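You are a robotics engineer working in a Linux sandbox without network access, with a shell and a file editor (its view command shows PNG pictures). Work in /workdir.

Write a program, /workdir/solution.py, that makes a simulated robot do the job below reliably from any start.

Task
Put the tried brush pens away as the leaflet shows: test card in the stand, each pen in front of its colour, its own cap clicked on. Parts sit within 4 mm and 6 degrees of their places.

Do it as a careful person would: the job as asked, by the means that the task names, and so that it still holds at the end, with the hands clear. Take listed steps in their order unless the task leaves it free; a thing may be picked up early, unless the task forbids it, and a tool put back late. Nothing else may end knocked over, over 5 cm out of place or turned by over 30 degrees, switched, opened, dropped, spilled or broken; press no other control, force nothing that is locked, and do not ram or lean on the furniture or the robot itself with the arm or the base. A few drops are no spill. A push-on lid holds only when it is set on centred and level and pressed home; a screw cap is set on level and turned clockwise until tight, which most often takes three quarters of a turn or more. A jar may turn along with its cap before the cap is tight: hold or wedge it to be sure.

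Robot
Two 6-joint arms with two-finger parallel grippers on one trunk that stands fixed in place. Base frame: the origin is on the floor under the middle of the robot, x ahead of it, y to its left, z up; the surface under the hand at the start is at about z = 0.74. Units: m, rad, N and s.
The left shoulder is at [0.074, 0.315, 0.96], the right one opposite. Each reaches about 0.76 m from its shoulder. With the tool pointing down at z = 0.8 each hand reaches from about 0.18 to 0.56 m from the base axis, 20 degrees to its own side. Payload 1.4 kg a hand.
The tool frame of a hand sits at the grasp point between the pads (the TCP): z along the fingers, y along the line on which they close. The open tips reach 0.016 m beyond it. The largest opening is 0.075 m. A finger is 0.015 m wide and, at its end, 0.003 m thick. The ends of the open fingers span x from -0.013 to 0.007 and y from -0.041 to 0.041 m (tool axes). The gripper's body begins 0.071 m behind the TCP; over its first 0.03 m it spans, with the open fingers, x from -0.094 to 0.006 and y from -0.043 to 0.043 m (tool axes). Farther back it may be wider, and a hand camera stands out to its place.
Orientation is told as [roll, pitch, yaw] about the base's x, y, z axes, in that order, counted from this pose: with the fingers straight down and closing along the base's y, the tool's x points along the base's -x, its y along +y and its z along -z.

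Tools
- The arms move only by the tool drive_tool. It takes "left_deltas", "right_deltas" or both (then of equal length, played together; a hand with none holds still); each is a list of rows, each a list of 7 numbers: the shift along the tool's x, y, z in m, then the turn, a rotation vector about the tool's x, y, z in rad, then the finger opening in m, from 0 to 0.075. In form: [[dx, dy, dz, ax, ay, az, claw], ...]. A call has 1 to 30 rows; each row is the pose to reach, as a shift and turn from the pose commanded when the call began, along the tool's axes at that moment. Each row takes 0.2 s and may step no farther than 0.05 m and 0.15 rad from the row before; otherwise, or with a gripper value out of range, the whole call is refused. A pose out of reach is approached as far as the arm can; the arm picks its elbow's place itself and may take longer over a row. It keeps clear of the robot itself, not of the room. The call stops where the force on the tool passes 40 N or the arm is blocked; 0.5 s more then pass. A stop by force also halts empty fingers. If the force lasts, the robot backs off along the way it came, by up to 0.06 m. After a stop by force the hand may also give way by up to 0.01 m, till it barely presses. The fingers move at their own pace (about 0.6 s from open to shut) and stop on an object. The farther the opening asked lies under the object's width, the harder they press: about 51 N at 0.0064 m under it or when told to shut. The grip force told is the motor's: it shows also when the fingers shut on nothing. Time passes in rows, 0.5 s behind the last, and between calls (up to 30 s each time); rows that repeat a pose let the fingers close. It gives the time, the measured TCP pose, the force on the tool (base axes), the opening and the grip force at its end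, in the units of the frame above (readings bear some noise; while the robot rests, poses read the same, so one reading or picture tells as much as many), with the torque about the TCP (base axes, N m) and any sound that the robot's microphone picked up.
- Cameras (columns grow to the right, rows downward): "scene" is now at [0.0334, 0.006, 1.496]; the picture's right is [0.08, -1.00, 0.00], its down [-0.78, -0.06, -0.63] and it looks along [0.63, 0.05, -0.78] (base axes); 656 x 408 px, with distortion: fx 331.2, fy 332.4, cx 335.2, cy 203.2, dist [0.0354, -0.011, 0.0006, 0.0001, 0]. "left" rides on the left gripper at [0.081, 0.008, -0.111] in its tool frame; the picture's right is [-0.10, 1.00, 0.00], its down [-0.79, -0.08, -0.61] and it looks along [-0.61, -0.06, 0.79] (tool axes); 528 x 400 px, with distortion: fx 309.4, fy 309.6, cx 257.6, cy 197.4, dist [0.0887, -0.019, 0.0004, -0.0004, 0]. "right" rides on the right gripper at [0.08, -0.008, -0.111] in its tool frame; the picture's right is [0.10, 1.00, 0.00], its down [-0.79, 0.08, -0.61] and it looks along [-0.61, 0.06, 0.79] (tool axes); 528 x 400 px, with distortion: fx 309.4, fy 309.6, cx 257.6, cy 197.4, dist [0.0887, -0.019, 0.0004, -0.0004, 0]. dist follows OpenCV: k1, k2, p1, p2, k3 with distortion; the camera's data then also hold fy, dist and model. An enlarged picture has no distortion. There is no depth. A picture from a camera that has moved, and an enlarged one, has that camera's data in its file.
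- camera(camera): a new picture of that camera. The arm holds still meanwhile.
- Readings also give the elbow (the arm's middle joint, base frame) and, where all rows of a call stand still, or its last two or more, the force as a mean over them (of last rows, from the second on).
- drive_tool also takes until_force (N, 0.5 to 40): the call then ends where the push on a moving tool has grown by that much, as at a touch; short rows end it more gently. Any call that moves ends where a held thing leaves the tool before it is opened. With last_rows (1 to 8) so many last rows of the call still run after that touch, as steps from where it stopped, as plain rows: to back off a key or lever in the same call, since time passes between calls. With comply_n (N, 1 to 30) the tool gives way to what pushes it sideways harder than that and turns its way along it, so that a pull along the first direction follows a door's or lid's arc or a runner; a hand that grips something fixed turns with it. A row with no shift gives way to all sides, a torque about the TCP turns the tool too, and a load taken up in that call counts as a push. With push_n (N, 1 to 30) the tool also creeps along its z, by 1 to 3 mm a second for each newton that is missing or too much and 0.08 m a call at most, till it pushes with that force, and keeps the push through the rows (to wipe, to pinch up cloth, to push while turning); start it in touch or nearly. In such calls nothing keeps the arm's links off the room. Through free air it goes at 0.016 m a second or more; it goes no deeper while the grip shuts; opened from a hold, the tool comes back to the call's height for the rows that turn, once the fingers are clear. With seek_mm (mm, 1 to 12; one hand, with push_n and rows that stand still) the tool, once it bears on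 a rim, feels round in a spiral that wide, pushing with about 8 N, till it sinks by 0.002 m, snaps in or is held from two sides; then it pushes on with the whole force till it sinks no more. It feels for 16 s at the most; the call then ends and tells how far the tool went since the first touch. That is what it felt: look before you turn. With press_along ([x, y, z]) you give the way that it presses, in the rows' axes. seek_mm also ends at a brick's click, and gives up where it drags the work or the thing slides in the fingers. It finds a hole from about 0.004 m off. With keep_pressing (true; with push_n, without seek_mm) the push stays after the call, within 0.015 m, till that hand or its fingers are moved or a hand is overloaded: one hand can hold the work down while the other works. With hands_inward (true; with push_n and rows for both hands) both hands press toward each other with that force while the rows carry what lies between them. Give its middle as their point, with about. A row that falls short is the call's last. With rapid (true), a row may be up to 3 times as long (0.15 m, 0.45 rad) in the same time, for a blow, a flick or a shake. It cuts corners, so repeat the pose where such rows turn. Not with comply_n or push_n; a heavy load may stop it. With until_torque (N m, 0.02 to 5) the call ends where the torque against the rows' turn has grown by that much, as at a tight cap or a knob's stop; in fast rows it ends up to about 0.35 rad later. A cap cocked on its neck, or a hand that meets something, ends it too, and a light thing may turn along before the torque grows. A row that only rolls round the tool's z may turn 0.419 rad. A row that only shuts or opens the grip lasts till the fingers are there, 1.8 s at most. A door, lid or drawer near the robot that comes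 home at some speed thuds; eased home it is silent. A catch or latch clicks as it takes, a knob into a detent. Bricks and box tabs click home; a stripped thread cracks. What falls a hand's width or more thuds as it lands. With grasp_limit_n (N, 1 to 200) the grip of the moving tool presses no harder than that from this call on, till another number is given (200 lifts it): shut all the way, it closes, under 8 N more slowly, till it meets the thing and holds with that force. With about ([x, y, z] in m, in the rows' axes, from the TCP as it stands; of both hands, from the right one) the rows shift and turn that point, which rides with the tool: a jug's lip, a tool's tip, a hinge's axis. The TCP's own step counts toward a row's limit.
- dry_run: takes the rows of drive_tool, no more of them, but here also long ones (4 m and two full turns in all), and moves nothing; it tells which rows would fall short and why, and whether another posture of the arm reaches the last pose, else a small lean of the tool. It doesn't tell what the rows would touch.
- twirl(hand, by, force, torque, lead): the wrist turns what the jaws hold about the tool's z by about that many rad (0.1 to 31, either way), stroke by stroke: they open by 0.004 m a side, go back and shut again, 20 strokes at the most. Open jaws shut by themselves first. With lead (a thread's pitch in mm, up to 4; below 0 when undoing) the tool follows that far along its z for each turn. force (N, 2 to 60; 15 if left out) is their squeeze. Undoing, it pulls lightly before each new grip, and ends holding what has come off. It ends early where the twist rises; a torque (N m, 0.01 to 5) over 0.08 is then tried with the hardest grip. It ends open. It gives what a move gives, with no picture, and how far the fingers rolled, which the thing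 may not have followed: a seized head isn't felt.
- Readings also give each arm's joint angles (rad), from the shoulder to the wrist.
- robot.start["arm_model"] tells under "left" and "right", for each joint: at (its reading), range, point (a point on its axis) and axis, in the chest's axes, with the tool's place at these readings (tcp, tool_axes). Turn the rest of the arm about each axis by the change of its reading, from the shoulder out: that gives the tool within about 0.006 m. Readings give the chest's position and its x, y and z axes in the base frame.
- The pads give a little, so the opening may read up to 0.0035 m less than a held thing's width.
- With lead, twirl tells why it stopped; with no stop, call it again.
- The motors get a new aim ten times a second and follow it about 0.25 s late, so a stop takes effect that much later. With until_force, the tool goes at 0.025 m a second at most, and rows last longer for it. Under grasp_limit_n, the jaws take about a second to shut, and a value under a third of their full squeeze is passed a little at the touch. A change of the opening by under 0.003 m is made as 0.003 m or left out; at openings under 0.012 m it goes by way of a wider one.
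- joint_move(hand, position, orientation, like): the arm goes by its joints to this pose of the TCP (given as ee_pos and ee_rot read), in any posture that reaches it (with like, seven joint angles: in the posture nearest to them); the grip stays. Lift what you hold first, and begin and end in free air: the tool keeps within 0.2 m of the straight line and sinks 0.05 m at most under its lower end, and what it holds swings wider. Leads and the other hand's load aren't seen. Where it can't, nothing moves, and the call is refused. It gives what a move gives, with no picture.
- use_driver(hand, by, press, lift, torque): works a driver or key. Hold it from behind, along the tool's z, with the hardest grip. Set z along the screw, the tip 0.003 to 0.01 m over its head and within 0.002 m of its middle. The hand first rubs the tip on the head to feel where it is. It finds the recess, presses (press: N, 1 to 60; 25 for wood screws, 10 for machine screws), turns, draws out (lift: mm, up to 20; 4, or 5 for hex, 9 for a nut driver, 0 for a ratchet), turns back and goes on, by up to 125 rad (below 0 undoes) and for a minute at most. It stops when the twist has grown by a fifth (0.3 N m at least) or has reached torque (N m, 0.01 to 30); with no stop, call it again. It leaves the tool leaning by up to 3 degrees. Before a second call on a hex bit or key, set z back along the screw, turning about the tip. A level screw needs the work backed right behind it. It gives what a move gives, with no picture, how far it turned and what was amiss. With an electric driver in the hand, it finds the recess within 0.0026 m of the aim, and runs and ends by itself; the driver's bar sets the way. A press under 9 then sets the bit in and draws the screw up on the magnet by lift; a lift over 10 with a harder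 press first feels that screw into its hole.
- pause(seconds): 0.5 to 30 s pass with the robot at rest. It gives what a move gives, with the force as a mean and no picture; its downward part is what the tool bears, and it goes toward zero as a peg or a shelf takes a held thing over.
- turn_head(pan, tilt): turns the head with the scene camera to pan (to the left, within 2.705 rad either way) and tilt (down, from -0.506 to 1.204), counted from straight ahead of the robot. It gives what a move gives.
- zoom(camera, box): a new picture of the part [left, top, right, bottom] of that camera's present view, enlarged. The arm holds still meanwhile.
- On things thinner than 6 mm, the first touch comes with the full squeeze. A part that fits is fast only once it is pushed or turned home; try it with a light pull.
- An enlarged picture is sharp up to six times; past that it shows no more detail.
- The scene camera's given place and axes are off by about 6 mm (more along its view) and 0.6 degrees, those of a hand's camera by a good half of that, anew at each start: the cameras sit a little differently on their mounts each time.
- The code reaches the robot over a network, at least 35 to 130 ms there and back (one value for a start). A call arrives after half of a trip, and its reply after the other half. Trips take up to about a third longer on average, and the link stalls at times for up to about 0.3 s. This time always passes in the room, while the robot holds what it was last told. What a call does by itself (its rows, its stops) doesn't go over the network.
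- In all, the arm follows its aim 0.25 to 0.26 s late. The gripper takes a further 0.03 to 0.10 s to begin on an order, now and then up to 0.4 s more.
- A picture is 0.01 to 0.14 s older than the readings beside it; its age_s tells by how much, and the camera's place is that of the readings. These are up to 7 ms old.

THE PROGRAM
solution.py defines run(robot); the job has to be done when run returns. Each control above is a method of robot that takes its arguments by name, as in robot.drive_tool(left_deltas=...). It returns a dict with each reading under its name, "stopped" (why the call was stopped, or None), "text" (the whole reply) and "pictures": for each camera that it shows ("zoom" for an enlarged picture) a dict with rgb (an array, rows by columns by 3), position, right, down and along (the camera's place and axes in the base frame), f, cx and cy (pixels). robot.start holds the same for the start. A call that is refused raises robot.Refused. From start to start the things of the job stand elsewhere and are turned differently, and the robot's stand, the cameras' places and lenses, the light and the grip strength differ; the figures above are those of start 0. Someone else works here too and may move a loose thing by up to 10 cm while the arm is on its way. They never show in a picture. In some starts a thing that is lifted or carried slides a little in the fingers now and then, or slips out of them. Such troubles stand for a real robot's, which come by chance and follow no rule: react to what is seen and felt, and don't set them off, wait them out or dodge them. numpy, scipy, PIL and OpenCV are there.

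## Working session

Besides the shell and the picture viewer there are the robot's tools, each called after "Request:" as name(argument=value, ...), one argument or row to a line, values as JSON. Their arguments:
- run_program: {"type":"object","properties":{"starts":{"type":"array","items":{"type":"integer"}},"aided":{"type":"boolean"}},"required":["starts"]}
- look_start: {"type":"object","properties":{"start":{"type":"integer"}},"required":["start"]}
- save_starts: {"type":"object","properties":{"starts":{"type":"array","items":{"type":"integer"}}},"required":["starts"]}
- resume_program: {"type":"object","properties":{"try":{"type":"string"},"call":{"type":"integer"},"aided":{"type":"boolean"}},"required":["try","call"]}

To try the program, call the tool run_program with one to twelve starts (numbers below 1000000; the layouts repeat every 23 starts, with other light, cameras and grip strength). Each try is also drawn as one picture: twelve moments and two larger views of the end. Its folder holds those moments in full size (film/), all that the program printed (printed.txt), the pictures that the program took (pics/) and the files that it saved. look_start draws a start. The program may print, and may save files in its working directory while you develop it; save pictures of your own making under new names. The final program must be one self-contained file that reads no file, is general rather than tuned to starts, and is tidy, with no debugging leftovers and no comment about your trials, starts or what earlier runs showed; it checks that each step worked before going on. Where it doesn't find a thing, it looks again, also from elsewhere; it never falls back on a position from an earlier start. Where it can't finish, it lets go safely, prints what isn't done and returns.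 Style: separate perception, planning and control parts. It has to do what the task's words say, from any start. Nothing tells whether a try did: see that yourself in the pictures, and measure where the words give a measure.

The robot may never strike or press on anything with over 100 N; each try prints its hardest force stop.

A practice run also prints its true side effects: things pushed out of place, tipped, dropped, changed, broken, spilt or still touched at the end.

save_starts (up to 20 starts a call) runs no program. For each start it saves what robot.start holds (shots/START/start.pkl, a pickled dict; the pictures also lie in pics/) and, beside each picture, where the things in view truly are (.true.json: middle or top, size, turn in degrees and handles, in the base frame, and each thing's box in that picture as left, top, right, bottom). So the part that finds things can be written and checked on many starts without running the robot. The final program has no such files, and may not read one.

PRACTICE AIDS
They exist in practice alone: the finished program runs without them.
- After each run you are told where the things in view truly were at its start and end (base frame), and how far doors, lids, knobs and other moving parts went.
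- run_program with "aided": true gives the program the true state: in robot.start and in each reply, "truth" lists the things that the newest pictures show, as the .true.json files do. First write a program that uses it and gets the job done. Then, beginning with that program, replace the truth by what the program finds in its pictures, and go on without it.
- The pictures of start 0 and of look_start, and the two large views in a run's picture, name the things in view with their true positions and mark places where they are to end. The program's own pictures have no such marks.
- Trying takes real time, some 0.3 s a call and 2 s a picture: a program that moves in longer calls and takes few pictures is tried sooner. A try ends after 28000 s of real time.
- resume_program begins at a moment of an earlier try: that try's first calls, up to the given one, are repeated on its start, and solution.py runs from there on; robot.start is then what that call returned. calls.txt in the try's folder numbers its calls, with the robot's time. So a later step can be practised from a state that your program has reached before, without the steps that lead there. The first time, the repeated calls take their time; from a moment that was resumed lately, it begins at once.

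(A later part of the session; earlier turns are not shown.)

```bash
cd /workdir && cat parts/40_control.py && cat parts/50_setup.py
```

```text
# =============================================================================
# Control
# =============================================================================

ROW_TIME, ROW_SHIFT, ROW_TURN, CALL_ROWS = 0.2, 0.046, 0.14, 30
WRIST_LEAD = np.array([0.0, 0.0, 0.0, 0.15, 0.15, 0.15])


def timed_rows(arm, waypoints, speed):
    """Joints every ROW_TIME along some waypoints, easing in and out; the slower wrist leads."""
    waypoints = np.asarray(waypoints)
    dense = np.vstack([np.linspace(a, b, 8, endpoint=False) for a, b in zip(waypoints, waypoints[1:])]
                      + [waypoints[-1]])
    tools = arm.read_pose(dense)
    steps = gap(tools[:-1], tools[1:])
    way = np.r_[0, np.cumsum(np.maximum(norm(steps[:, :3]), norm(steps[:, 3:]) / 3) + 1e-9)]
    ramp = min(0.7, max(0.2, way[-1] / speed))
    duration = max(way[-1] / speed + ramp, 2 * ramp)
    clock = np.linspace(0, duration, 100)
    done = np.cumsum(np.minimum(np.minimum(clock, duration - clock) / ramp, 1.0))
    times = np.arange(1, math.ceil(duration / ROW_TIME) + 1) * ROW_TIME
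    return np.stack([np.interp(np.interp(times + lead, clock, done / done[-1] * way[-1]), way, dense[:, i])
                     for i, lead in enumerate(WRIST_LEAD)], 1)


class Hand:
    """One arm with its gripper: what it reads, what it was told and where it should be."""

    def __init__(self, rig, name):
        self.rig, self.name, self.arm = rig, name, Arm(name)
        self.read(rig.robot.start)
        self.command, self.goal = self.joints, self.joints
        self.command_known = False
        self.opening = WIDE_OPEN
        self.heading = np.zeros(6)
        self.lags = [[band] * 3 for band in (0.002, 0.005, 0.003, 0.010, 0.009, 0.008)]
        self.load, self.grip = None, None

    def read(self, reply):
        self.joints = self.arm.joints_in(reply)
        self.width = reply[self.name + "_width"]
        self.force = np.array(reply[self.name + "_ft_force"])

    @property
    def tool(self):
        return self.arm.tool(self.joints)

    @property
    def dead_band(self):
        """How far each joint stops short of its command, as lately seen."""
        return np.array([np.median(lags[-15:]) for lags in self.lags])

    def send(self, rows, **options):
        """Command rows of joints; tells why the robot stopped, or None."""
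        steps = gap(*(self.arm.read_pose(q) for q in (np.vstack([self.command, rows[:-1]]), rows)))
        counts = np.ceil(np.maximum(norm(steps[:, :3]) / ROW_SHIFT, norm(steps[:, 3:]) / ROW_TURN) + 1e-9)
        rows = np.vstack([np.linspace(a, b, int(count) + 1)[1:]
                          for a, b, count in zip([self.command, *rows], rows, counts)])
        first = 0
        for _ in rows:
            some = rows[first:first + CALL_ROWS]
            if not len(some):
                break
            deltas = gap(np.eye(4), inverse(self.arm.read_pose(self.command)) @ self.arm.read_pose(some))
            deltas = deltas[np.maximum.accumulate(norm(deltas[:, 3:])) < 2.6]
            table = [[*map(float, delta), float(self.opening)] for delta in deltas]
            reply = self.rig.call("drive_tool", **{self.name + "_deltas": table}, **options)
            first += len(deltas)
            self.command = rows[first - 1]
            if reply["stopped"] or "out of reach" in reply["text"]:
                for hand in self.rig.hands.values():
                    hand.command, hand.goal, hand.command_known = hand.joints, hand.joints, False
                    hand.heading = np.zeros(6)
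                return reply["stopped"] or "it cannot get there"
        return None

    def anchor(self):
        """Make the command known again, by a joint move on the spot."""
        tool = self.arm.read_pose(self.goal)
        orientation = Rotation.from_matrix(tool[:3, :3] @ TOOL_DOWN).as_euler("xyz")
        with contextlib.suppress(Setback):
            self.rig.call("joint_move", hand=self.name, position=tool[:3, 3].tolist(),
                          orientation=orientation.tolist(), like=self.arm.joint_list(self.goal))
            self.command, self.command_known, self.heading = self.goal, True, np.zeros(6)

    def follow(self, legs, speed, rest=4, **options):
        """Go along legs of joint waypoints, leading each joint by its dead band."""
        wanted = np.vstack([timed_rows(self.arm, leg, speed) for leg in legs])
        rows, band, last = [], self.dead_band, self.goal.copy()
        far = abs(wanted[-1] - legs[-1][0]) > 0.05
        for q in wanted:
            moving = abs(q - last) > 0.0007
            self.heading = np.where(moving, np.sign(q - last), self.heading)
            last = np.where(moving, q, last)
            rows.append(q + self.heading * band)
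        self.goal = wanted[-1]
        stopped = self.send(np.array(rows + rows[-1:] * rest), **options)
        if stopped is None and rest >= 4:
            for i in np.flatnonzero(far):
                self.lags[i].append(np.clip((self.command - self.joints)[i] * self.heading[i], 0, 0.02))
        return stopped

    def line(self, q, tool):
        """Joint waypoints of the straight way from some joints to a tool pose."""
        start = self.arm.tool(q)
        shares = np.linspace(0, 1, 3 + int(travel_between(start, tool) / 0.01))
        waypoints, room = self.arm.solve(between(start, tool, shares))
        if room[1:].min() < min(room[0], 0.0) - 0.02:
            raise Setback("out of the %s hand's reach" % self.name)
        return np.vstack([q, waypoints[1:]])

    def glide(self, tools, speed=0.06, rest=4):
        """Go straight from where the tool should be to a pose, or to several in turn."""
        legs = []
        for tool in np.reshape(tools, (-1, 4, 4)):
            legs.append(self.line(legs[-1][-1] if legs else self.goal, tool))
        return self.follow(legs, speed, rest)

    def miss(self, point=(0.0, 0.0, 0.0)):
        """The shift of a point of the tool that is left to the goal."""
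        return self.arm.jacobian(self.joints, point)[:3] @ (self.goal - self.joints)

    def settle(self, point=(0.0, 0.0, 0.0), tolerance=0.0015):
        """Shake off friction with a fading tremor, if a point of the tool is not at its goal."""
        if norm(self.miss(point)) > tolerance:
            fading = np.r_[np.linspace(1, 0.15, 6) * (-1) ** np.arange(6), 0, 0]
            self.heading = np.zeros(6)
            self.send(self.goal + np.outer(fading, 1.5 * self.dead_band))

    def sway(self, point, shifts, speed=0.03):
        """Lead a point of the tool through some shifts from its goal, mostly by the soft wrist."""
        slopes = self.arm.jacobian(self.goal, point)[:3]
        yielding = slopes / Arm.STIFFNESS
        stops = self.goal + np.vstack([np.zeros(3), shifts]) @ np.linalg.solve(yielding @ slopes.T, yielding)
        stops = np.clip(stops, np.minimum(Arm.LOW + 0.015, self.goal), np.maximum(Arm.HIGH - 0.015, self.goal))
        return self.follow(list(zip(stops, stops[1:])), speed)

    def push(self, point, force, rows=3):
        """Raise the push of a point of the tool, which is at its goal, to a force."""
        command = self.goal + self.arm.strain(self.goal, point, force)
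        self.heading = np.zeros(6)
        return self.send(np.vstack([np.linspace(self.command, command, rows + 1)[1:], command]))

    def set_opening(self, opening, **options):
        self.opening = opening
        return self.send(np.array([self.command] * 2), **options)

    def holds(self, kind):
        return self.opening == 0 and max(kind.width - 0.005, 0.0008) < self.width < kind.width + 0.003


class Rig:
    """The robot's two hands and three cameras."""

    def __init__(self, robot):
        self.robot = robot
        self.hands = {name: Hand(self, name) for name in HANDS}
        self.lenses = robot.start["pictures"]
        self.whites = {name: white_of([picture]) for name, picture in self.lenses.items()}
        self.head = picture_pose(self.lenses["scene"])
        self.head_error = np.eye(4)
        self.reply = robot.start
        self.sounds = []

    def call(self, control, **arguments):
        try:
            self.reply = getattr(self.robot, control)(**arguments)
        except self.robot.Refused as refusal:
            raise Setback("%s was refused: %s" % (control, refusal))
        if self.reply.get("heard"):
            self.sounds.append(str(self.reply["heard"]))
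        for hand in self.hands.values():
            if hand.name + "_joint angles" in self.reply:
                hand.read(self.reply)
        return self.reply

    def turn_head(self, pan, tilt):
        self.call("turn_head", pan=pan, tilt=tilt)
        self.head = picture_pose(self.call("camera", camera="scene")["pictures"]["scene"])

    def other(self, hand):
        return self.hands["left" if hand.name == "right" else "right"]

    def camera_pose(self, camera):
        if camera == "scene":
            return self.head @ self.head_error
        return self.hands[camera].arm.camera(self.hands[camera].joints)

    def arms_before(self, camera):
        """The shape of the robot's parts that may hide things from a camera."""
        return sum([gripper(hand.width).at(hand.tool) if hand.name == camera
                    else arm_shape(hand.arm, hand.joints, hand.width) for hand in self.hands.values()], Shape())

    def look(self, camera, points, margin=0.01, screen=Shape()):
        """A view of some points with a margin round them, as large as the camera gives it."""
        lens = self.lenses[camera]
        size = np.array(lens["rgb"].shape[1::-1])
        local = place(inverse(self.camera_pose(camera)), points)
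        pixels = project_with_lens(lens, local)
        spare = margin * lens["f"] / max(local[:, 2].min(), 0.05)
        low, high = np.clip(pixels.min(0) - spare, 0, size), np.clip(pixels.max(0) + spare, 0, size)
        half = np.maximum((high - low) / 2, size / 12)
        middle = np.clip((low + high) / 2, half, size - half)
        box = [int(round(v)) for v in (*(middle - half), *(middle + half))]
        picture = self.call("zoom", camera=camera, box=box)["pictures"]["zoom"]
        return View(picture, self.camera_pose(camera), self.whites[camera], screen + self.arms_before(camera), camera)


# =============================================================================
# The job
# =============================================================================

STAND_CORNERS = box_corners([STAND_FRONT, -STAND_LENGTH / 2, 0], [STAND_BACK, STAND_LENGTH / 2, 0])[::2]
STAND_RANGE = box_corners([0.38, -0.35, STAND_Z], [0.8, 0.42, STAND_Z])
STAND = block([STAND_FRONT, -STAND_LENGTH / 2, TABLE_Z - STAND_Z], [STAND_BACK, STAND_LENGTH / 2, 0], 0.01)
TILES = [box_corners([x - 0.19, y - 0.26, TABLE_Z], [x + 0.19, y + 0.26, 0.8])
         for x, y in ((0.52, 0.38), (0.44, -0.17), (0.72, -0.3), (0.38, 0.15), (0.45, -0.48), (0.75, 0.45))]
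MOST_SETBACKS = 12


class Part:
    """A pen, a cap or the card: where it rests (None if held or lost) and its seat in the stand."""

    def __init__(self, kind, colour):
        self.kind, self.colour = kind, colour
        self.name = "card" if kind is CARD else "%s %s" % (colour, kind.name)
        self.frame, self.seat = None, None
        self.placed = False
        self.failed_picks, self.setbacks, self.trouble = [], 0, "not begun"

    def set_back(self, trouble):
        self.setbacks, self.trouble = self.setbacks + 1, str(trouble)

    @property
    def due(self):
        return not self.placed and self.setbacks < MOST_SETBACKS

    @property
    def corners(self):
        return place(self.frame, self.kind.corners)


class Workplace:
    """The robot at its table: what stands where, and moving about between it."""

    def __init__(self, robot):
        self.rig = Rig(robot)
        self.random = np.random.default_rng(1)
        self.stand = None
        self.card = Part(CARD, "any")
        self.pens, self.caps = ([Part(kind, colour) for colour in COLOURS] for kind in (PEN, CAP))
        self.parts = [self.card, *self.pens, *self.caps]
        self.furniture = {"unknown": Shape(hull(box_corners([0.25, -0.7, TABLE_Z], [1.0, 0.7, 0.87])))}
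        self.boards = {}

    def things(self, without=None):
        """The shape of all that is on the table."""
        resting = [part.kind.shape.at(part.frame) for part in self.parts
                   if part.frame is not None and part is not without]
        return sum([*self.furniture.values(), *resting], Shape())

    def things_in_stand(self, without=None):
        return sum([part.kind.shape.at(part.frame) for part in self.parts if part.placed and part is not without],
                   Shape())

    def loads(self):
        return sum([hand.load.kind.shape.at(hand.tool @ hand.grip) for hand in self.rig.hands.values() if hand.load],
                   Shape())

    def obstacles(self, hand):
        other = self.rig.other(hand)
        shape = ROOM + self.things() + arm_shape(other.arm, other.joints, other.width)
        return shape + other.load.kind.shape.at(other.tool @ other.grip) if other.load else shape

    def carried(self, hand):
        shape = gripper(max(hand.width, hand.opening))
        return shape + hand.load.kind.shape.at(hand.grip) if hand.load else shape

    # ---- moving about

    def travel(self, hand, goal, rest=4, opening=None):
        """Take a hand through free air to some joints; an empty other hand makes way."""
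        other = self.rig.other(hand)
        if not hand.command_known:
            hand.anchor()
        if not other.load and clearance(hand.arm, goal, self.carried(hand),
                                        arm_shape(other.arm, other.joints, other.width)) < 0.025:
            self.park(other)
        if opening is not None:
            hand.opening = opening
        route = find_path(hand.arm, hand.goal, goal, self.carried(hand), self.obstacles(hand), self.random)
        stopped = hand.follow(list(zip(route, route[1:])), 0.2, rest)
        hand.arm.drift = np.zeros(3)
        if stopped:
            raise Setback("the %s hand was stopped on its way: %s" % (hand.name, stopped))

    def park(self, hand):
        side = hand.arm.side
        goal = hand.arm.solve(pointing([0.2, 0.52 * side, 1.0], 0.9 * side, math.pi / 2))[0]
        if joint_distance(goal, hand.goal) > 0.02:
            self.travel(hand, goal, rest=0)
            hand.command_known = False

    def park_hands(self):
        """Park both hands, the higher one first unless it is hemmed in."""
        first, second = sorted(self.rig.hands.values(), key=lambda hand: -hand.tool[2, 3])
        with contextlib.suppress(Setback):
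            self.park(first)
        self.park(second)
        self.park(first)

    # ---- getting to know the place

    def find_stand(self):
        rig = self.rig
        stand = locate_stand(rig.look("scene", STAND_RANGE))
        if stand is None:
            raise Setback("the stand is not in sight")
        view = rig.look("scene", place(stand, STAND_CORNERS), 0.02)
        register_on_stand(view, stand, 0.01, 0.01, (0.004, 0.003, 0.002))
        rig.head_error = inverse(rig.head) @ view.frame
        self.stand = stand
        view = rig.look("scene", place(stand, box_corners([0.08, -0.26, -0.04], [0.3, 0.4, 0.16])), 0.0)
        self.furniture.update(stand=STAND.at(stand), leaflet=LEAFLET.at(find_leaflet(view, stand)[0]))

    def calibrate_hand(self, hand):
        """Learn how an arm truly stands from its camera's sightings of the stand."""
        rig, arm = self.rig, hand.arm
        corners = place(self.stand, STAND_CORNERS)
        outline = place(self.stand, np.vstack([HOLES, HOLES[1:5] + [SLOT_X, 0, 0]]))
        sightings = []
        for _ in range(16):
            options = viewpoints(arm, rig.lenses[hand.name], outline, self.carried(hand), self.obstacles(hand),
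                                 self.random, (0.2, 0.4), 0.025 if len(sightings) > 1 else 0.045, 30000)
            if not len(options):
                continue
            self.travel(hand, options[most_telling(arm, [s[0] for s in sightings], options, self.stand)], rest=6)
            view = rig.look(hand.name, corners, 0.015 if len(sightings) > 1 else 0.05)
            sighting = sight_stand(view, self.stand)
            if sighting is not None:
                sightings.append((hand.joints, *sighting))
                calibrate(arm, sightings)
                if len(sightings) >= 7:
                    return
        raise Setback("the %s camera does not find the stand" % hand.name)

    def views_of(self, tiles):
        """Each tile of the table with a view of it: from the head, and then from a hand."""
        for tile in tiles:
            yield tile, self.rig.look("scene", tile, 0.03)
        for tile in tiles:
            view = self.second_view((tile + 3 * tile.mean(0)) / 4, 0.25)
            if view:
                yield tile, view

    def find_card(self):
        """Find the card in its rest, and from its colours where each part belongs."""
        for tile, view in self.views_of([TILES[i] for i in (2, 1, 4, 5, 0)]):
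            frame, score = find_card(view, tile.min(0)[:2], tile.max(0)[:2])
            if score < 0.7:
                continue
            view = self.rig.look(view.camera, place(frame, CARD.corners), 0.05)
            frame, score = find_card(view, frame[:2, 3] - 0.05, frame[:2, 3] + 0.05)
            frame, fit = measure([view], CARD, "any", card_guess(frame))
            colours = CARD.colours(frame, view)
            if colours and fit.support > 0.6:
                self.card.frame = frame
                self.card.seat = card_in_slot(1, 0.0, SLOT_DEPTH)
                self.furniture["card rest"] = CARD_REST.at(frame)
                for pen, cap in zip(self.pens, self.caps):
                    pen.seat = pose(position=HOLES[colours.index(pen.colour)] - HOLE_DEPTH * UP)
                    cap.seat = shifted(pen.seat, PEN.body * UP)
                return
        self.card.set_back("it is not in sight")

    def decoys(self, part):
        """The shape of what else shows a part's colour."""
        others = [other.kind.shape.at(other.frame) for other in self.parts if other is not part
                  and other.frame is not None and other.colour in (part.colour, "any")]
        return sum(others, self.furniture["leaflet"])

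    def spot(self, parts):
        """Rough frames for lost pens and caps; for those found only."""
        found = {}
        for _, view in self.views_of(TILES) if parts else ():
            for part in parts:
                best = found.get(part, (0.3,))[0]
                if best < 0.65:
                    for score, frames in find_cylinders(view, part.kind, part.colour, self.decoys(part))[:1]:
                        score *= 1.0 if view.shows(place(frames[0], 1.1 * part.kind.corners)).all() else 0.7
                        if score > best:
                            found[part] = (score, frames)
            if len(found) == len(parts) and (view.camera != "scene" or min(s for s, _ in found.values()) >= 0.65):
                break
        return {part: frames for part, (_, frames) in found.items()}

    def second_view(self, points, margin):
        """A view of some points from a hand that looks across the head's line of sight; or None."""
        middle, options = points.mean(0), []
        for hand in self.rig.hands.values():
            if hand.load is None:
                q = viewpoints(hand.arm, self.rig.lenses[hand.name], points, self.carried(hand),
                               self.obstacles(hand), self.random, (0.17, 0.4), 0.03, 6000)
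                sights = hand.arm.camera(q)[:, :3, 3] - middle
                apart = norm(np.cross(unit(sights), unit(self.rig.head[:3, 3] - middle)))
                merit = np.minimum(apart, 0.65) - norm(sights) + 0.5 * unit(sights)[:, 2]
                options += zip(merit - 0.2 * joint_distance(q, hand.joints), [hand] * len(q), q)
        if not options:
            return None
        _, hand, q = max(options, key=lambda option: option[0])
        self.travel(hand, q)
        return self.rig.look(hand.name, points, margin)

    def seek(self, parts):
        """Find lost pens and caps, each from the head and from a hand."""
        self.park_hands()
        rough, groups = {}, []
        for kind in PEN, CAP:
            rough.update(self.spot([part for part in parts if part.kind is kind]))
            for part, frames in rough.items():
                part.frame = frames[0]
        for part in rough:
            group = next((group for group in groups
                          if norm(group[0].corners.mean(0) - part.corners.mean(0)) < 0.14), None)
            groups.append([part]) if group is None else group.append(part)
        clouds = [np.vstack([part.corners for part in group]) for group in groups]
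        overviews = [self.rig.look("scene", points, 0.03) for points in clouds]
        self.find_boards()
        for group, points, overview in zip(groups, clouds, overviews):
            views = [view for view in (overview, self.second_view(points, 0.02)) if view]
            for part in group:
                frame, quality = pin_down(views, part.kind, part.colour, rough[part], self.random)
                part.frame = frame if quality > 0.9 else None
                note('seek', part.name, '%.2f' % quality, off(self, part, frame) if frame is not None else '')  #D
        for part in parts:
            if part.frame is None:
                part.set_back("it is not in sight")

    def find_boards(self):
        """Find the pen rest and the peg board, at first under their parts."""
        for name, board, parts in (("pen rest", PEN_REST, self.pens), ("peg board", PEG_BOARD, self.caps)):
            middles = [part.corners.mean(0) for part in parts if part.frame is not None and not part.placed]
            near = self.boards.get(name, np.median(middles, axis=0) if middles else None)
            if near is not None:
                view = self.rig.look("scene", box_corners(near - [0.12, 0.2, 0], near + [0.12, 0.2, 0]), 0.02)
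                frame, score = board.find(view, near, 0.12)
                if score > 0.4:
                    self.boards[name], self.furniture[name] = frame[:3, 3] + TABLE_Z * UP, board.shape.at(frame)

    def look_at_stand(self, stand):
        points = np.vstack([STAND_CORNERS, place(card_in_slot(1, 0.0, SLOT_DEPTH), CARD.corners)])
        contents = self.things_in_stand().at(stand @ inverse(self.stand))
        return self.rig.look("scene", place(stand, points), 0.02, contents + self.loads())

    def track_stand(self, guess=None):
        """Follow the stand, and what is in it, from where it was or from a guess; tells whether it is there."""
        guess = self.stand if guess is None else guess
        stand = follow_stand(self.look_at_stand(guess), guess)
        note('stand', stand is not None and mm(gap(self.stand, stand)[[0, 1, 5]]))  #D
        if stand is not None:
            self.stand, self.furniture["stand"] = stand, STAND.at(stand)
            for part in self.parts:
                if part.placed:
                    part.frame = stand @ part.seat
        return stand is not None

    def check_stand(self):
        """With the hands out of the way, find the stand where it was, or by its holes or its card."""
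        self.park_hands()
        if self.track_stand():
            return
        view = self.rig.look("scene", STAND_RANGE)
        guess = locate_stand(view)
        if guess is None and self.card.placed:
            near, height = self.card.frame[:2, 3], self.card.frame[2, 3]
            guess = find_card(view, near - 0.12, near + 0.12, height)[0] @ inverse(self.card.seat)
        if guess is not None:
            self.track_stand(guess)

    def check_placed(self):
        """See from the head that what was put away stands in its place."""
        view = self.look_at_stand(self.stand)
        placed = [part for part in self.parts if part.placed]
        for part in placed:
            if part.kind is not CARD:
                if not part.kind.shows_seated(part.frame, view, part.colour):
                    part.frame, part.placed = None, False
            elif placed == [part]:
                view.screen = Shape()
                guess = Guess(part.frame, part.frame, [0.001, 0.004, 0.01], [0.06, 0.06, 0.01])
                frame, fit = measure([view], CARD, "any", guess, self.random)
                part.placed = fit.support > 0.5 and norm(place(frame, CARD.corners) - part.corners).max() < 0.008
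                note('  card', '%.2f' % fit.support, mm(fit.x[:6]), mm(norm(place(frame, CARD.corners) - part.corners).max()))  #D
                part.frame = part.frame if part.placed else frame if fit.support > 0.5 else None
            if not part.placed:
                part.set_back("it did not stay there")
                note('NOT SEATED', part.name)  #D

    def survey(self):
        """See from the head that all parts still are where they were; seek the others."""
        self.check_stand()
        self.check_placed()
        for parts in self.pens, self.caps:
            resting = [part for part in parts if part.frame is not None and not part.placed]
            if resting:
                view = self.rig.look("scene", np.vstack([part.corners for part in resting]), 0.02)
                for part in resting:
                    if (view.shows(part.corners).all()
                            and likeness([view], part.kind, part.colour, part.frame[None])[0] < 0.3):
                        part.frame = None
        if self.card.frame is None and self.card.due:
            self.find_card()
        lost = [part for part in self.pens + self.caps if part.frame is None and part.due]
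        if lost:
            self.seek(lost)

    def calibrate(self):
        """Find the stand, and tie both arms to it."""
        self.park_hands()
        self.find_stand()
        stand = self.stand
        for hand in self.rig.hands.values():
            self.calibrate_hand(hand)
            self.park(hand)
        self.check_stand()
        if travel_between(stand, self.stand) > 0.002:
            raise Setback("the stand was moved")

    def get_to_know(self):
        """Calibrate, with the head turned if need be, and find all the parts."""
        for pans in [], [], [0.0], [0.3], [-0.3]:
            try:
                for pan in pans:
                    self.rig.turn_head(pan, 0.85)
                self.calibrate()
                break
            except TROUBLES as trouble:
                note('SETBACK', trouble)  #D
                reason = trouble
        else:
            raise reason
        for _ in range(3):
            with contextlib.suppress(*TROUBLES):
                self.survey()
            if all(part.frame is not None for part in self.parts):
                break
        if self.card.seat is None:
            raise Setback("the card is not in sight")
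        del self.furniture["unknown"]
```

```bash
cd /workdir && cat parts/25_things.py
```

```text
# ---- pens, caps and the card
#
# A pen's frame lies at its butt and a cap's at its mouth, with z up as they end in the stand.
# The card's lies in the middle of its lower edge, with z up and x out of its back.

class Cylinder:
    """A pen or a cap: a coloured body, maybe with a thinner point on it."""

    def __init__(self, name, radius, body, length):
        self.name, self.radius, self.body, self.length = name, radius, body, length
        self.width, self.samples = 2 * radius, int(body / 0.002)
        self.middle = np.array([0.0, 0.0, body / 2])
        self.corners = box_corners([-radius, -radius, 0], [radius, radius, length])
        self.shape = rod([0, 0, 0], [0, 0, body], radius)
        if length > body:
            self.shape += rod([0, 0, body], [0, 0, length], 0.004)

    def bearings(self, frames, view):
        """The axis, the way across it and the way toward the eye that is square to it."""
        axis = frames[..., :3, 2]
        toward = unit(across(view.eye - frames[..., :3, 3], axis))
        return axis, np.cross(axis, toward), toward

    def probes(self, frames, view):
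        """Points that should show the colour, and points just outside that should not."""
        axis, side, _ = (v[:, None] for v in self.bearings(frames, view))
        base, r = frames[:, None, :3, 3], self.radius
        along = np.linspace(0.004, self.body - 0.004, 8)[:, None]
        inner = [base + along * axis + share * r * side for share in (-0.65, 0.0, 0.65)]
        outer = [base + along * axis + share * r * side for share in (-1.4, 1.4)]
        for end, sign in ((base, -1), (base + self.body * axis, 1)):
            sight = unit(view.eye - end)
            onward, bulge = sign * unit(across(axis, sight)), r * abs(dot(axis, sight))[..., None]
            shares = np.array([-0.35, -0.12, 0.12, 0.35])[:, None]
            inner.append(end + (bulge - 0.002) * onward + shares * r * side)
            outer.append(end + (bulge + 0.0025) * onward + shares * r * side)
        return np.concatenate(inner, 1), np.concatenate(outer, 1)

    def outline(self, frame, view):
        """The body's outline as the view shows it, in the form that fit_outline takes."""
        axis, side, toward = self.bearings(frame, view)
        line = frame[:3, 3] + np.linspace(0.003, self.body - 0.003, self.samples)[:, None] * axis
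        lean = self.radius / norm(across(view.eye - line[0], axis))
        points = [line + self.radius * (sign * math.sqrt(max(0, 1 - lean ** 2)) * side + lean * toward)
                  for sign in (-1, 1)]
        onward, inside = [p + 1e-4 * axis for p in points], [line, line]
        angles = np.linspace(-1.1, 1.1, 11)[:, None]
        for end, sign in ((frame[:3, 3], -1), (frame[:3, 3] + self.body * axis, 1)):
            bulge = -np.sign(dot(view.eye - end, sign * axis)) * toward
            for target, turned in ((points, angles), (onward, angles + 0.01)):
                target.append(end + (self.radius - 0.0003) * (np.cos(turned) * bulge + np.sin(turned) * side))
            inside.append(np.tile(end - sign * 0.01 * axis, (len(angles), 1)))
        points = np.vstack(points)
        return points, np.vstack(onward), np.vstack(inside), np.ones(len(points), bool)

    def marking(self, frame, view, colour):
        """How well the white marks and the point show where this way round has them."""
        _, side, toward = self.bearings(frame, view)

        def seen(low, high, depth):
            heights = np.linspace(low, high, 16)[:, None, None] * frame[:3, 2]
            angles = np.linspace(-0.6, 0.6, 5)[:, None]
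            points = frame[:3, 3] + heights + depth * (np.cos(angles) * toward + np.sin(angles) * side)
            rgb = view.sample(view.project(points))
            shown = view.shows(points.reshape(-1, 3)).reshape(points.shape[:2])
            paleness = rgb.min(-1) / np.maximum(rgb.max(-1), 0.01)
            return paleness * shown, view.sample(view.project(points), view.tint(colour)) * shown

        if self.length == self.body:
            ring = np.median(seen(0.001, 0.012, self.radius)[0], axis=1)
            return ring[3:12].max() - max(ring[:5].min(), ring[9:].min())
        return (seen(0.06, 0.09, self.radius)[0].mean()
                + seen(self.length - 0.013, self.length - 0.004, 0.001)[1].mean())

    def shows_seated(self, frame, view, colour):
        """Whether its colour shows where it stands clear of the stand and of the card's squares."""
        _, side, toward = self.bearings(frame, view)
        low, high, least = (0.035, 0.09, 0.2) if self.length > self.body else (0.011, 0.019, 0.5)
        heights = np.linspace(low, high, 16)
        angles = np.linspace(-0.7, 0.7, 5)[:, None]
        points = place(frame, np.outer(heights, UP))[:, None] + self.radius * (
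            np.cos(angles) * toward + np.sin(angles) * side)
        return view.sample(view.project(points), view.filled(colour, frame[:3, 3])).mean() > least

    def reversed(self, frame):
        return frame @ pose(about(0, math.pi), [0, 0, self.body])


class Card:
    """The test card, known by its six squares of colour."""

    name = "card"
    width = CARD_THICKNESS
    SQUARE = np.array([[0, 0.016, 0.0154], [0, -0.016, 0.0174], [0, -0.0154, -0.0154], [0, 0.0154, -0.0174]])
    middle = np.array([0.0, 0.0, CARD_HEIGHT / 2])
    corners = box_corners([-width / 2, -CARD_LENGTH / 2, 0], [width / 2, CARD_LENGTH / 2, CARD_HEIGHT])
    shape = block(corners[0], corners[-1], 0.01)
    squares = HOLES + [-width / 2, 0, 0.0826]

    def __init__(self):
        starts, ends = self.SQUARE, np.roll(self.SQUARE, 1, 0)
        line = (starts + np.linspace(0.13, 0.87, 5)[:, None, None] * (ends - starts)).reshape(-1, 3)
        onward = line + 0.01 * np.tile(ends - starts, (5, 1))
        self.edges, (self.inner, self.outer) = (
            [(self.squares[:, None] + points).reshape(-1, 3) for points in group]
            for group in ((line, onward, 0.9 * line), (0.65 * starts, 0.65 * (starts + ends))))

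    def probes(self, frames, view):
        return place(frames, self.inner), place(frames, self.outer)

    def outline(self, frame, view):
        facing = dot(unit(view.eye - place(frame, self.middle)), -frame[:3, 0]) > 0.15
        return [place(frame, points) for points in self.edges] + [np.full(len(self.edges[0]), facing)]

    def colours(self, frame, view):
        """The squares' colours from left to right, by the order of their hues; None unless each shows once."""
        rgb = view.sample(view.project(place(frame, self.inner)).reshape(6, 4, 2)).mean(1)
        hues, saturations, _ = cv2.cvtColor(rgb[None], cv2.COLOR_RGB2HSV)[0].T
        hues = (hues + 40) % 360 - 40
        names = [list(COLOURS)[rank] for rank in hues.argsort().argsort()]
        misses = hues - [COLOURS[name][0] for name in names]
        plain = abs(misses).max() < 30 and np.diff(np.sort(hues)).min() > 7 and saturations.min() > 0.3
        return names if plain else None


PEN = Cylinder("pen", 0.007, 0.0955, 0.132)
CAP = Cylinder("cap", 0.0075, 0.045, 0.045)
CARD = Card()
SEATED_PEN = Cylinder("pen", PEN.radius, PEN.body - HOLE_DEPTH, PEN.length - HOLE_DEPTH)
# Height and radius along a pen's point: a white cone, and on it a brush of the pen's colour.
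POINT_PROFILE = np.array([[105, 5.2], [111, 4.5], [118.4, 3.0], [118.6, 2.25], [122, 2.2], [127, 1.4], [132.5, 0]]) / 1000


def likeness(views, kind, colour, frames):
    """How well a part at each frame fills its colour in the views; 1 at best."""
    total = 0.0
    for view in views:
        image = view.tint(colour) if kind is CARD else view.filled(colour, place(frames[0], kind.middle))
        inner, outer = (view.sample(view.project(points), image).mean(1) for points in kind.probes(frames, view))
        total = total + inner - outer
    return total / len(views)


class Guess:
    """A part's pose, with its spread in shift and turn about the axes of a pivot frame."""

    def __init__(self, frame, pivot, shift, turn):
        self.frame, self.pivot = frame, pivot
        self.spread = np.r_[np.broadcast_to(shift, 3), np.broadcast_to(turn, 3)]

    def moved(self, x):
        return self.pivot @ nudge(x) @ inverse(self.pivot) @ self.frame


def search(views, kind, colour, guess, random):
    """The move from a guess that makes a part fill its colour best."""
    mean, covariance = np.zeros(6), np.eye(6) * 1.5
    for _ in range(7):
        x = np.vstack([mean, random.multivariate_normal(mean, covariance, 700)])
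        score = likeness(views, kind, colour, guess.moved(x * guess.spread)) - 0.008 * dot(x, x)
        best = x[np.argsort(-score)[:40]]
        mean, covariance = best[:10].mean(0), 1.3 * np.cov(best.T) + 1e-4 * np.eye(6)
    return mean * guess.spread


def measure(views, kind, colour, guess, random=None):
    """A part's pose from its edges in some views, and the Fit.

    Each view may be off sideways by its slack, and may show the part a little thicker or
    thinner than it is. With `random`, a wide search comes first.
    """
    spread = np.r_[guess.spread, np.ravel([[view.slack, view.slack, 0.00015] for view in views])]
    start = np.zeros(len(spread))
    if random is not None:
        start[:6] = search(views, kind, colour, guess, random)

    def outline(x, view):
        *aside, swell = x[6:].reshape(-1, 3)[views.index(view)]
        points, onward, inside, wanted = kind.outline(shifted(guess.moved(x[:6]), view.frame[:3, :2] @ aside), view)
        outward = swell * unit(points - inside)
        return points + outward, onward + outward, inside, wanted

    fit = fit_outline(views, outline, edges_of(colour), spread, (0.004, 0.003, 0.002, 0.001), 0.0001, start)
    return guess.moved(fit.x[:6]), fit


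def landmark_score(view, stand, contents, shifts):
    """How well the stand's empty holes, and the pens and card in it, show if they are shifted."""
    grey = view.rgb.mean(-1)
    size = 2 * int(np.clip(0.012 * view.pixels_per_metre(stand[:3, 3]), 2, 50)) + 1
    dark = np.clip(3 - 3.5 * grey / cv2.morphologyEx(grey + 0.01, cv2.MORPH_CLOSE, np.ones((size, size))), 0, 1)
    ring = about(2, np.arange(10) * math.pi / 5)[:, 0]
    points, weights = weighted(0.75 * HOLE_RADIUS * ring, 1.4 * HOLE_RADIUS * ring)
    score = np.zeros(len(shifts))
    for hole in place(stand, HOLES):
        frames = pose(position=hole + shifts)
        pen = next((part for part in contents if part.kind is PEN and norm(part.frame[:2, 3] - hole[:2]) < 0.01), None)
        score += (likeness([view], SEATED_PEN, pen.colour, frames) if pen
                  else view.sample(view.project(place(frames, points)), dark) @ weights)
    for part in contents:
        if part.kind is CARD:
            score += 3 * likeness([view], CARD, "any", shifted(part.frame, shifts))
        elif part.kind is PEN and not any(cap.kind is CAP and cap.colour == part.colour for cap in contents):
            score += point_score(view, part, shifts)
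    return score


def likely_drifts(arm, point):
    """Shifts by which a point of an arm may be off, none first, and how unlikely each is.

    The arm's first joint, which bears no weight, has the most play.
    """
    outward = unit(across(point - arm.origin, UP))
    steps = np.array(list(itertools.product(range(-13, 14), range(-6, 7), range(-6, 7)))) * 0.0018
    doubts = 0.04 * norm(steps / [0.01, 0.004, 0.004]) ** 2
    kept = np.argsort(doubts)[:3000]
    return steps[kept] @ np.array([np.cross(UP, outward), outward, UP]), doubts[kept]


def point_probes(frame, view):
    """Weighted points that should show a pen's colour on its brush and collar, and not on its white cone."""
    def on_pen(rows):
        rows = np.array(rows) / 1000
        return frame[:3, 3] + np.vstack([rows, rows * [1, -1, 1]]) @ PEN.bearings(frame, view)

    coloured = on_pen([[120, 1, 2], [121, 1.3, 0], [123.5, 1, 0], [126, 0.5, 0], [128, 0, 0], [93, 3, 6]])
    plain = on_pen([[117, 1, 3], [115, 2.6, 0], [111, 3.4, 0], [106, 4.2, 0], [101, 4.2, 0], [106, 0, 5],
                    [122, 3.6, 0], [125, 3.2, 0], [128, 2.6, 0]])
    return weighted(coloured, plain)


def point_score(view, pen, shifts):
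    points, weights = point_probes(pen.frame, view)
    return view.sample(view.project(points + shifts[:, None]), view.tint(pen.colour)) @ weights


def register_on_point(view, pen):
    """Correct a view sideways by the point of a pen that stands in its hole."""
    axis, side, toward = PEN.bearings(pen.frame, view)
    heights = np.arange(0.1, 0.131, 0.0015)
    radii = np.interp(heights, *POINT_PROFILE.T)
    angles = np.linspace(-0.9, 0.9, 7)[:, None]
    middles = pen.frame[:3, 3] + np.r_[heights, heights, np.full(len(angles), 0.1185)][:, None] * axis
    points = middles + np.vstack([np.outer(np.r_[radii, -radii], side),
                                  0.0022 * (np.cos(angles) * toward + np.sin(angles) * side)])
    onward = points + 1e-4 * np.vstack([[axis] * 2 * len(heights), np.cos(angles) * side - np.sin(angles) * toward])
    steps = np.array(list(itertools.product(np.arange(-0.007, 0.0071, 0.00035), repeat=2)))
    sideways = view.frame[:3, :2].T

    def outline(x, _):
        return points + x @ sideways, onward + x @ sideways, middles + x @ sideways, np.ones(len(points), bool)

    score = point_score(view, pen, steps @ sideways) - 0.02 * dot(steps, steps) / (view.slack + 0.0008) ** 2
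    fit = fit_outline([view], outline, any_edges, [0.005, 0.005], (0.0008, 0.0005), 0.00005, steps[score.argmax()])
    note('  point', view.camera[0], '%.2f' % score.max(), mm(steps[score.argmax()]), mm(fit.x), fit.count, '%.2f' % fit.support)  #D
    if score.max() > 0.3 and fit.count >= 12 and fit.support > 0.5:
        view.frame = shifted(view.frame, -fit.x @ sideways)
        view.slack = 0.0003 + math.sqrt(np.trace(fit.covariance) / 2)


def right_way_round(views, kind, colour, frame):
    """A cylinder's frame or its reverse, as its marks tell, and how plainly they tell."""
    lead = sum(kind.marking(frame, view, colour) - kind.marking(kind.reversed(frame), view, colour)
               for view in views)
    return (frame if lead > 0 else kind.reversed(frame)), abs(lead)


def find_cylinders(view, kind, colour, screen):
    """Blobs that may be such a part on the table, best first: for each its likeness and
    its rough frames, lying and (for a cap) standing."""
    centre = view.at_height(view.size / 2, TABLE_Z)
    scale = view.pixels_per_metre(centre)
    mask = cv2.morphologyEx((view.filled(colour, centre) > 0.5).astype(np.uint8), cv2.MORPH_OPEN,
                            np.ones((int(0.003 * scale) + 1,) * 2))
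    _, _, stats, centres = cv2.connectedComponentsWithStats(mask)
    lying = [(about(2, yaw)[:, 0], TABLE_Z + 0.014) for yaw in np.arange(24) * math.pi / 24]
    postures = [lying] if kind is PEN else [lying, [(UP, BOARD_Z + kind.body / 2)]]
    found = []
    for area, centre in zip(stats[1:, 4] / scale ** 2, centres[1:]):
        spot = view.at_height(centre, TABLE_Z + 0.015)
        if 0.15 < area / (kind.width * kind.body) < 1.9 and not screen.hides(view.eye, spot[None])[0]:
            best = []
            for ways in postures:
                frames = np.array([upright_on(axis, view.at_height(centre, z) - share * kind.body * axis)
                                   for axis, z in ways for share in np.linspace(0.2, 0.8, 13)])
                scores = likeness([view], kind, colour, frames)
                best.append((scores.max(), frames[scores.argmax()]))
            best.sort(key=lambda item: -item[0])
            found.append((best[0][0], [frame for _, frame in best]))
    return sorted(found, key=lambda item: -item[0])


def is_upright(frame):
    return frame[2, 2] > 0.8


def resting_guesses(kind, frame):
    """Guesses for a resting cylinder, loose sideways, each with the doubt that goes with it.

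    A cap that stands may also lean on its peg.
    """
    def firm(frame, tilt):
        return Guess(frame, pose(position=place(frame, kind.middle)), [0.005, 0.005, 0.004], [tilt, tilt, 0.15])

    if kind is CAP and is_upright(frame):
        mouth = np.r_[frame[:2, 3], BOARD_Z + 0.002]
        leaning = Guess(upright_on(frame[:3, 2], mouth), pose(position=mouth), [0.005, 0.005, 0.002], [0.25, 0.25, 0.01])
        return [(firm(upright_on(UP, frame[:3, 3]), 0.02), 0.0), (leaning, 0.15)]
    return [(firm(frame, 0.12 if kind is CAP else 0.04), 0.0)]


def card_guess(frame):
    """A guess for the card as it stands in its rest."""
    return Guess(frame, frame, [0.005, 0.005, 0.0005], [0.003, 0.02, 0.05])


def pin_down(views, kind, colour, frames, random):
    """The pose of a resting cylinder from its rough frames, and how well it fits (2 at best)."""
    results = []
    for guess, doubt in itertools.chain(*(resting_guesses(kind, frame) for frame in frames)):
        frame, fit = measure(views, kind, colour, guess, random)
        seeing = [view for view in views if view.shows(place(frame, [kind.middle]))[0]]
        if seeing:
            if not is_upright(guess.frame):
                frame = right_way_round(seeing, kind, colour, frame)[0]
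            results.append((frame, fit.support + likeness(seeing, kind, colour, frame[None])[0] - doubt))
    return max(results, key=lambda result: result[1], default=(None, 0.0))


# ---- the things that stand about; their frames lie on the floor under their middles

BOARD_Z, CARD_REST_Z = 0.748, 0.746


def match_upright(view, image, points, weights, low, high, step):
    """The frame (x, y and yaw between low and high) at which weighted points of a thing
    gather most from an image, and how much."""
    low, high = np.array(low, float), np.array(high, float)
    steps = np.array([step, step, step / norm(points[:, :2]).max()])
    scale = view.pixels_per_metre(np.r_[(low + high)[:2] / 2, TABLE_Z])

    def ranked(places, share):
        blurred = cv2.GaussianBlur(image, (0, 0), max(0.4 * share * step * scale, 0.8))
        frames = pose(about(2, places[:, 2]), places * [1, 1, 0])
        scores = np.concatenate([view.sample(view.project(place(some, points)), blurred) @ weights
                                 for some in np.array_split(frames, 1 + len(frames) // 2000)])
        return places[np.argsort(-scores)], scores.max()

    def grid(low, high, share):
        return np.array(list(itertools.product(*map(np.arange, low, high + 1e-9, share * steps))))

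    places, results = ranked(grid(low, high, 1), 1)[0], []
    for _ in range(5):
        best, places = places[0], places[abs((places - places[0]) / steps).max(1) > 1.5]
        for share in (1 / 3, 1 / 9):
            finer, score = ranked(grid(best - 4 * share * steps, best + 4 * share * steps, share), share)
            best = finer[0]
        results.append((pose(about(2, best[2]), best * [1, 1, 0]), score))
    return max(results, key=lambda result: result[1])


def weighted(inner, outer):
    return np.vstack([inner, outer]), np.r_[np.full(len(inner), 1 / len(inner)), np.full(len(outer), -1 / len(outer))]


def rectangle(half_x, half_y, z):
    corners = np.array([[-half_x, -half_y, z], [half_x, -half_y, z], [half_x, half_y, z], [-half_x, half_y, z]])
    return np.vstack([np.linspace(a, b, 8, endpoint=False) for a, b in zip(corners, np.roll(corners, 1, 0))])


class Board:
    """A wooden board of a known size, with fittings on it."""

    def __init__(self, half_x, half_y, z, fittings):
        self.corners = box_corners([-half_x, -half_y, TABLE_Z], [half_x, half_y, z])
        self.shape = sum(fittings, block(self.corners[0], self.corners[-1], 0.01))
        inner = np.vstack([rectangle(half_x - 0.004, half_y - 0.004, z), rectangle(half_x / 2, half_y / 2, z)[::2]])
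        self.pattern = weighted(inner, rectangle(half_x + 0.005, half_y + 0.005, z - 0.003))

    def find(self, view, near, reach):
        """Its frame within reach of a point, and its likeness."""
        image = np.maximum(view.tint("wood"), 0.5 * view.tint("any"))
        return match_upright(view, image, *self.pattern, [*near[:2] - reach, -1.6], [*near[:2] + reach, 1.6], 0.012)


PEN_REST = Board(0.045, 0.125, 0.745, [block([x - 0.006, -0.125, TABLE_Z], [x + 0.006, 0.125, 0.759], 0.008)
                                       for x in (-0.033, 0.033)])
PEG_BOARD = Board(0.045, 0.07, BOARD_Z, [rod([x, y, TABLE_Z], [x, y, 0.76], 0.0045)
                                         for x in (-0.025, 0.025) for y in (-0.05, 0.0, 0.05)])
CARD_REST = block([-0.027, -0.06, -0.006], [0.023, 0.06, 0.016])


def in_rest(card_frame):
    return card_frame[2, 3] < CARD_REST_Z + 0.003


def find_card(view, low, high, height=CARD_REST_Z):
    """The rough frame of the card standing at a height, and its likeness."""
    raised = pose(position=height * UP)
    points, weights = weighted(place(raised, CARD.inner), place(raised, CARD.outer))
    frame, score = match_upright(view, view.tint("any"), points, weights, [*low, -1.1], [*high, 1.1], 0.008)
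    return frame @ raised, score


def on_leaflet(y, z):
    """Points on the leaflet's leaning face."""
    y, z = np.broadcast_arrays(y, z)
    return np.stack([0.72 * (z - 0.873), y, z], -1).reshape(-1, 3)


LEAFLET_CORNERS = on_leaflet([[-0.215], [0.215]], [TABLE_Z, 1.01])
LEAFLET = Shape(hull(np.vstack([LEAFLET_CORNERS - [0.008, 0, 0], LEAFLET_CORNERS * [0, 1, 1] + [0.11, 0, 0]])),
                np.vstack([chain_of_balls(LEAFLET_CORNERS[a], LEAFLET_CORNERS[b], 0.005, 0.03)
                           for a, b in ((0, 1), (1, 3), (3, 2))]))


def find_leaflet(view, stand):
    """The frame of the leaflet behind the stand, from the lines between its pictures."""
    grey = view.rgb.mean(-1)
    size = 2 * int(0.003 * view.pixels_per_metre(stand[:3, 3])) + 1
    lines = np.minimum(1 - grey / cv2.morphologyEx(grey, cv2.MORPH_CLOSE, np.ones((size, size))), 0.1)
    columns, rows = np.array([[-0.206], [-0.069], [0.069], [0.206]]), np.array([[0.74], [0.75], [0.854]])
    inner, *outer = (np.vstack([on_leaflet(columns + aside, np.linspace(0.765, 0.945, 20)),
                                on_leaflet(np.linspace(-0.2, 0.2, 16), rows + aside)])
                     for aside in (0.0, -0.005, 0.005))
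    x, y = stand[:2, 3]
    return match_upright(view, lines, *weighted(inner, np.vstack(outer)),
                         [x + 0.13, y - 0.12, -0.3], [x + 0.33, y + 0.24, 0.3], 0.006)
```

```bash
cd /workdir && cat ed.py build.sh e12.py; grep -n "entry\|loose\|wide" parts/35_plans.py | head -30; sed -n 1,60p parts/10_shapes.py | grep -n "def \|class "; grep -n "def viewpoints" -A22 parts/*.py | cut -d- -f3- | cut -c1-130
```

```text
def sub(f,a,b,n=1):
    f='/workdir/parts/'+f; s=open(f).read(); assert s.count(a)>=1,(f,a); open(f,'w').write(s.replace(a,b) if n==0 else s.replace(a,b,n))
def cut(f,a,b,new):
    f='/workdir/parts/'+f; s=open(f).read(); i=s.index(a); j=s.index(b,i+1) if b else len(s); open(f,'w').write(s[:i]+new+s[j:])
#!/bin/bash
# build.sh [experiment.py] [watchdog seconds]: dev build; build.sh final: the plain program (lines ending in #D dropped)
cd /workdir
if [ "$1" = final ]; then cat parts/*.py | grep -v '#D$' > solution.py; else
{ cat parts/*.py; sed "s/WATCH/${2:-1500}/" src/dev.py; [ -n "$1" ] && cat $1; } > solution.py; fi
python3 -m py_compile solution.py
_run = run
def run(robot):
    LOG['card'] = 1
    try: _run(robot)
    except Exception: print(traceback.format_exc()[-400:]); note(traceback.format_exc()[-900:])
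    finally: dump()
14:Pick = collections.namedtuple("Pick", "cost hand grip entry tool exit opening")
69:        self.loose, self.wide = kind.width + 0.010, kind.width + 0.020
79:        for shape, least, enough in ((fingers(self.wide), 0.002, 0.008), (gripper(self.wide), 0.002, 0.012)):
97:    """Pens and caps are held across their axis; `entry` is how far they go down into place."""
99:    def __init__(self, kind, stations, entry):
103:        self.entry = entry
129:        cost = work_cost(arm, tools, (self.loose, self.kind.width), obstacles, self.entry + 0.012)
142:        cost[level] += work_cost(arm, tools[level], (opening or self.wide, self.kind.width), obstacles, LIFT,
235:        cost = work_cost(arm, tools, (self.loose, CARD.width), obstacles, 0.03, 0.0) + (self.LEANS / 0.18) ** 2
250:        tools = pose(turns @ aligned[:3, :3], touch) @ pose(position=[-PAD[0], -near * self.wide / 2, -FINGER_REACH])
257:        After a wide swing they haul the rest a little nearer, which lets them turn it part way back.
317:    cost = 100 * (middles[:, 2] - lowest) + work_cost(arm, tools, (HANDLINGS[kind].wide, kind.width), obstacles, LIFT)
394:    shape, best = gripper(handling.wide), (np.inf, None)
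400:            opposite = arm_shape(partner, partner_q, handling.wide)
8:def hull(corners):
14:def box_corners(low, high):
18:def chain_of_balls(start, end, radius, spacing):
24:class Shape:
27:    def __init__(self, solids=(), balls=()):
31:    def __add__(self, other):
34:    def at(self, frame):
40:    def distance(self, points):
48:    def near(self, points, reach):
56:    def clearance(self, frames, obstacles, reach=0.03):
parts/30_paths.py:93:def viewpoints(arm, lens, points, shape, obstacles, random, distances, least_gap, count=1500):
    """Joints at which the hand's camera sees all the points, clear of the obstacles."""
    target = points.mean(0)
    bearing = math.atan2(*(arm.origin - target)[1::-1]) + random.uniform(-1.4, 1.4, count)
    height = random.uniform(0.35, 1.5, count)
    toward = np.c_[np.cos(bearing) * np.cos(height), np.sin(bearing) * np.cos(height), np.sin(height)]
    eyes = target + toward * random.uniform(*distances, (count, 1))
    tools = looking_at(arm, target, eyes, random.uniform(-2.2, 2.2, count), random.uniform(0.0, 0.45, count))
    q, room = arm.solve(tools)
    q, tools = q[room > 0.12], tools[room > 0.12]
    pixels = project_with_lens(lens, place(inverse(tools @ arm.mount), points))
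    size = np.array(lens["rgb"].shape[1::-1])
    inside = ((pixels > 25) & (pixels < size - 25)).all((1, 2))
    q, local = q[inside], place(inverse(tools[inside]), points)
    hidden = shape.hides(arm.mount[:3, 3], local.reshape(-1, 3), 0.004).reshape(local.shape[:2])
    q = q[~hidden.any(1)]
    return q[clearance(arm, q, shape, obstacles, least_gap + 0.005) > least_gap]


def most_telling(arm, taken, options, stand):
    """The option whose sighting of the stand adds most to those taken about the arm's errors."""
    q, kept = np.vstack([np.reshape(taken, (-1, 6)), options]), arm.errors
    stands = inverse(arm.camera(q)) @ stand
```

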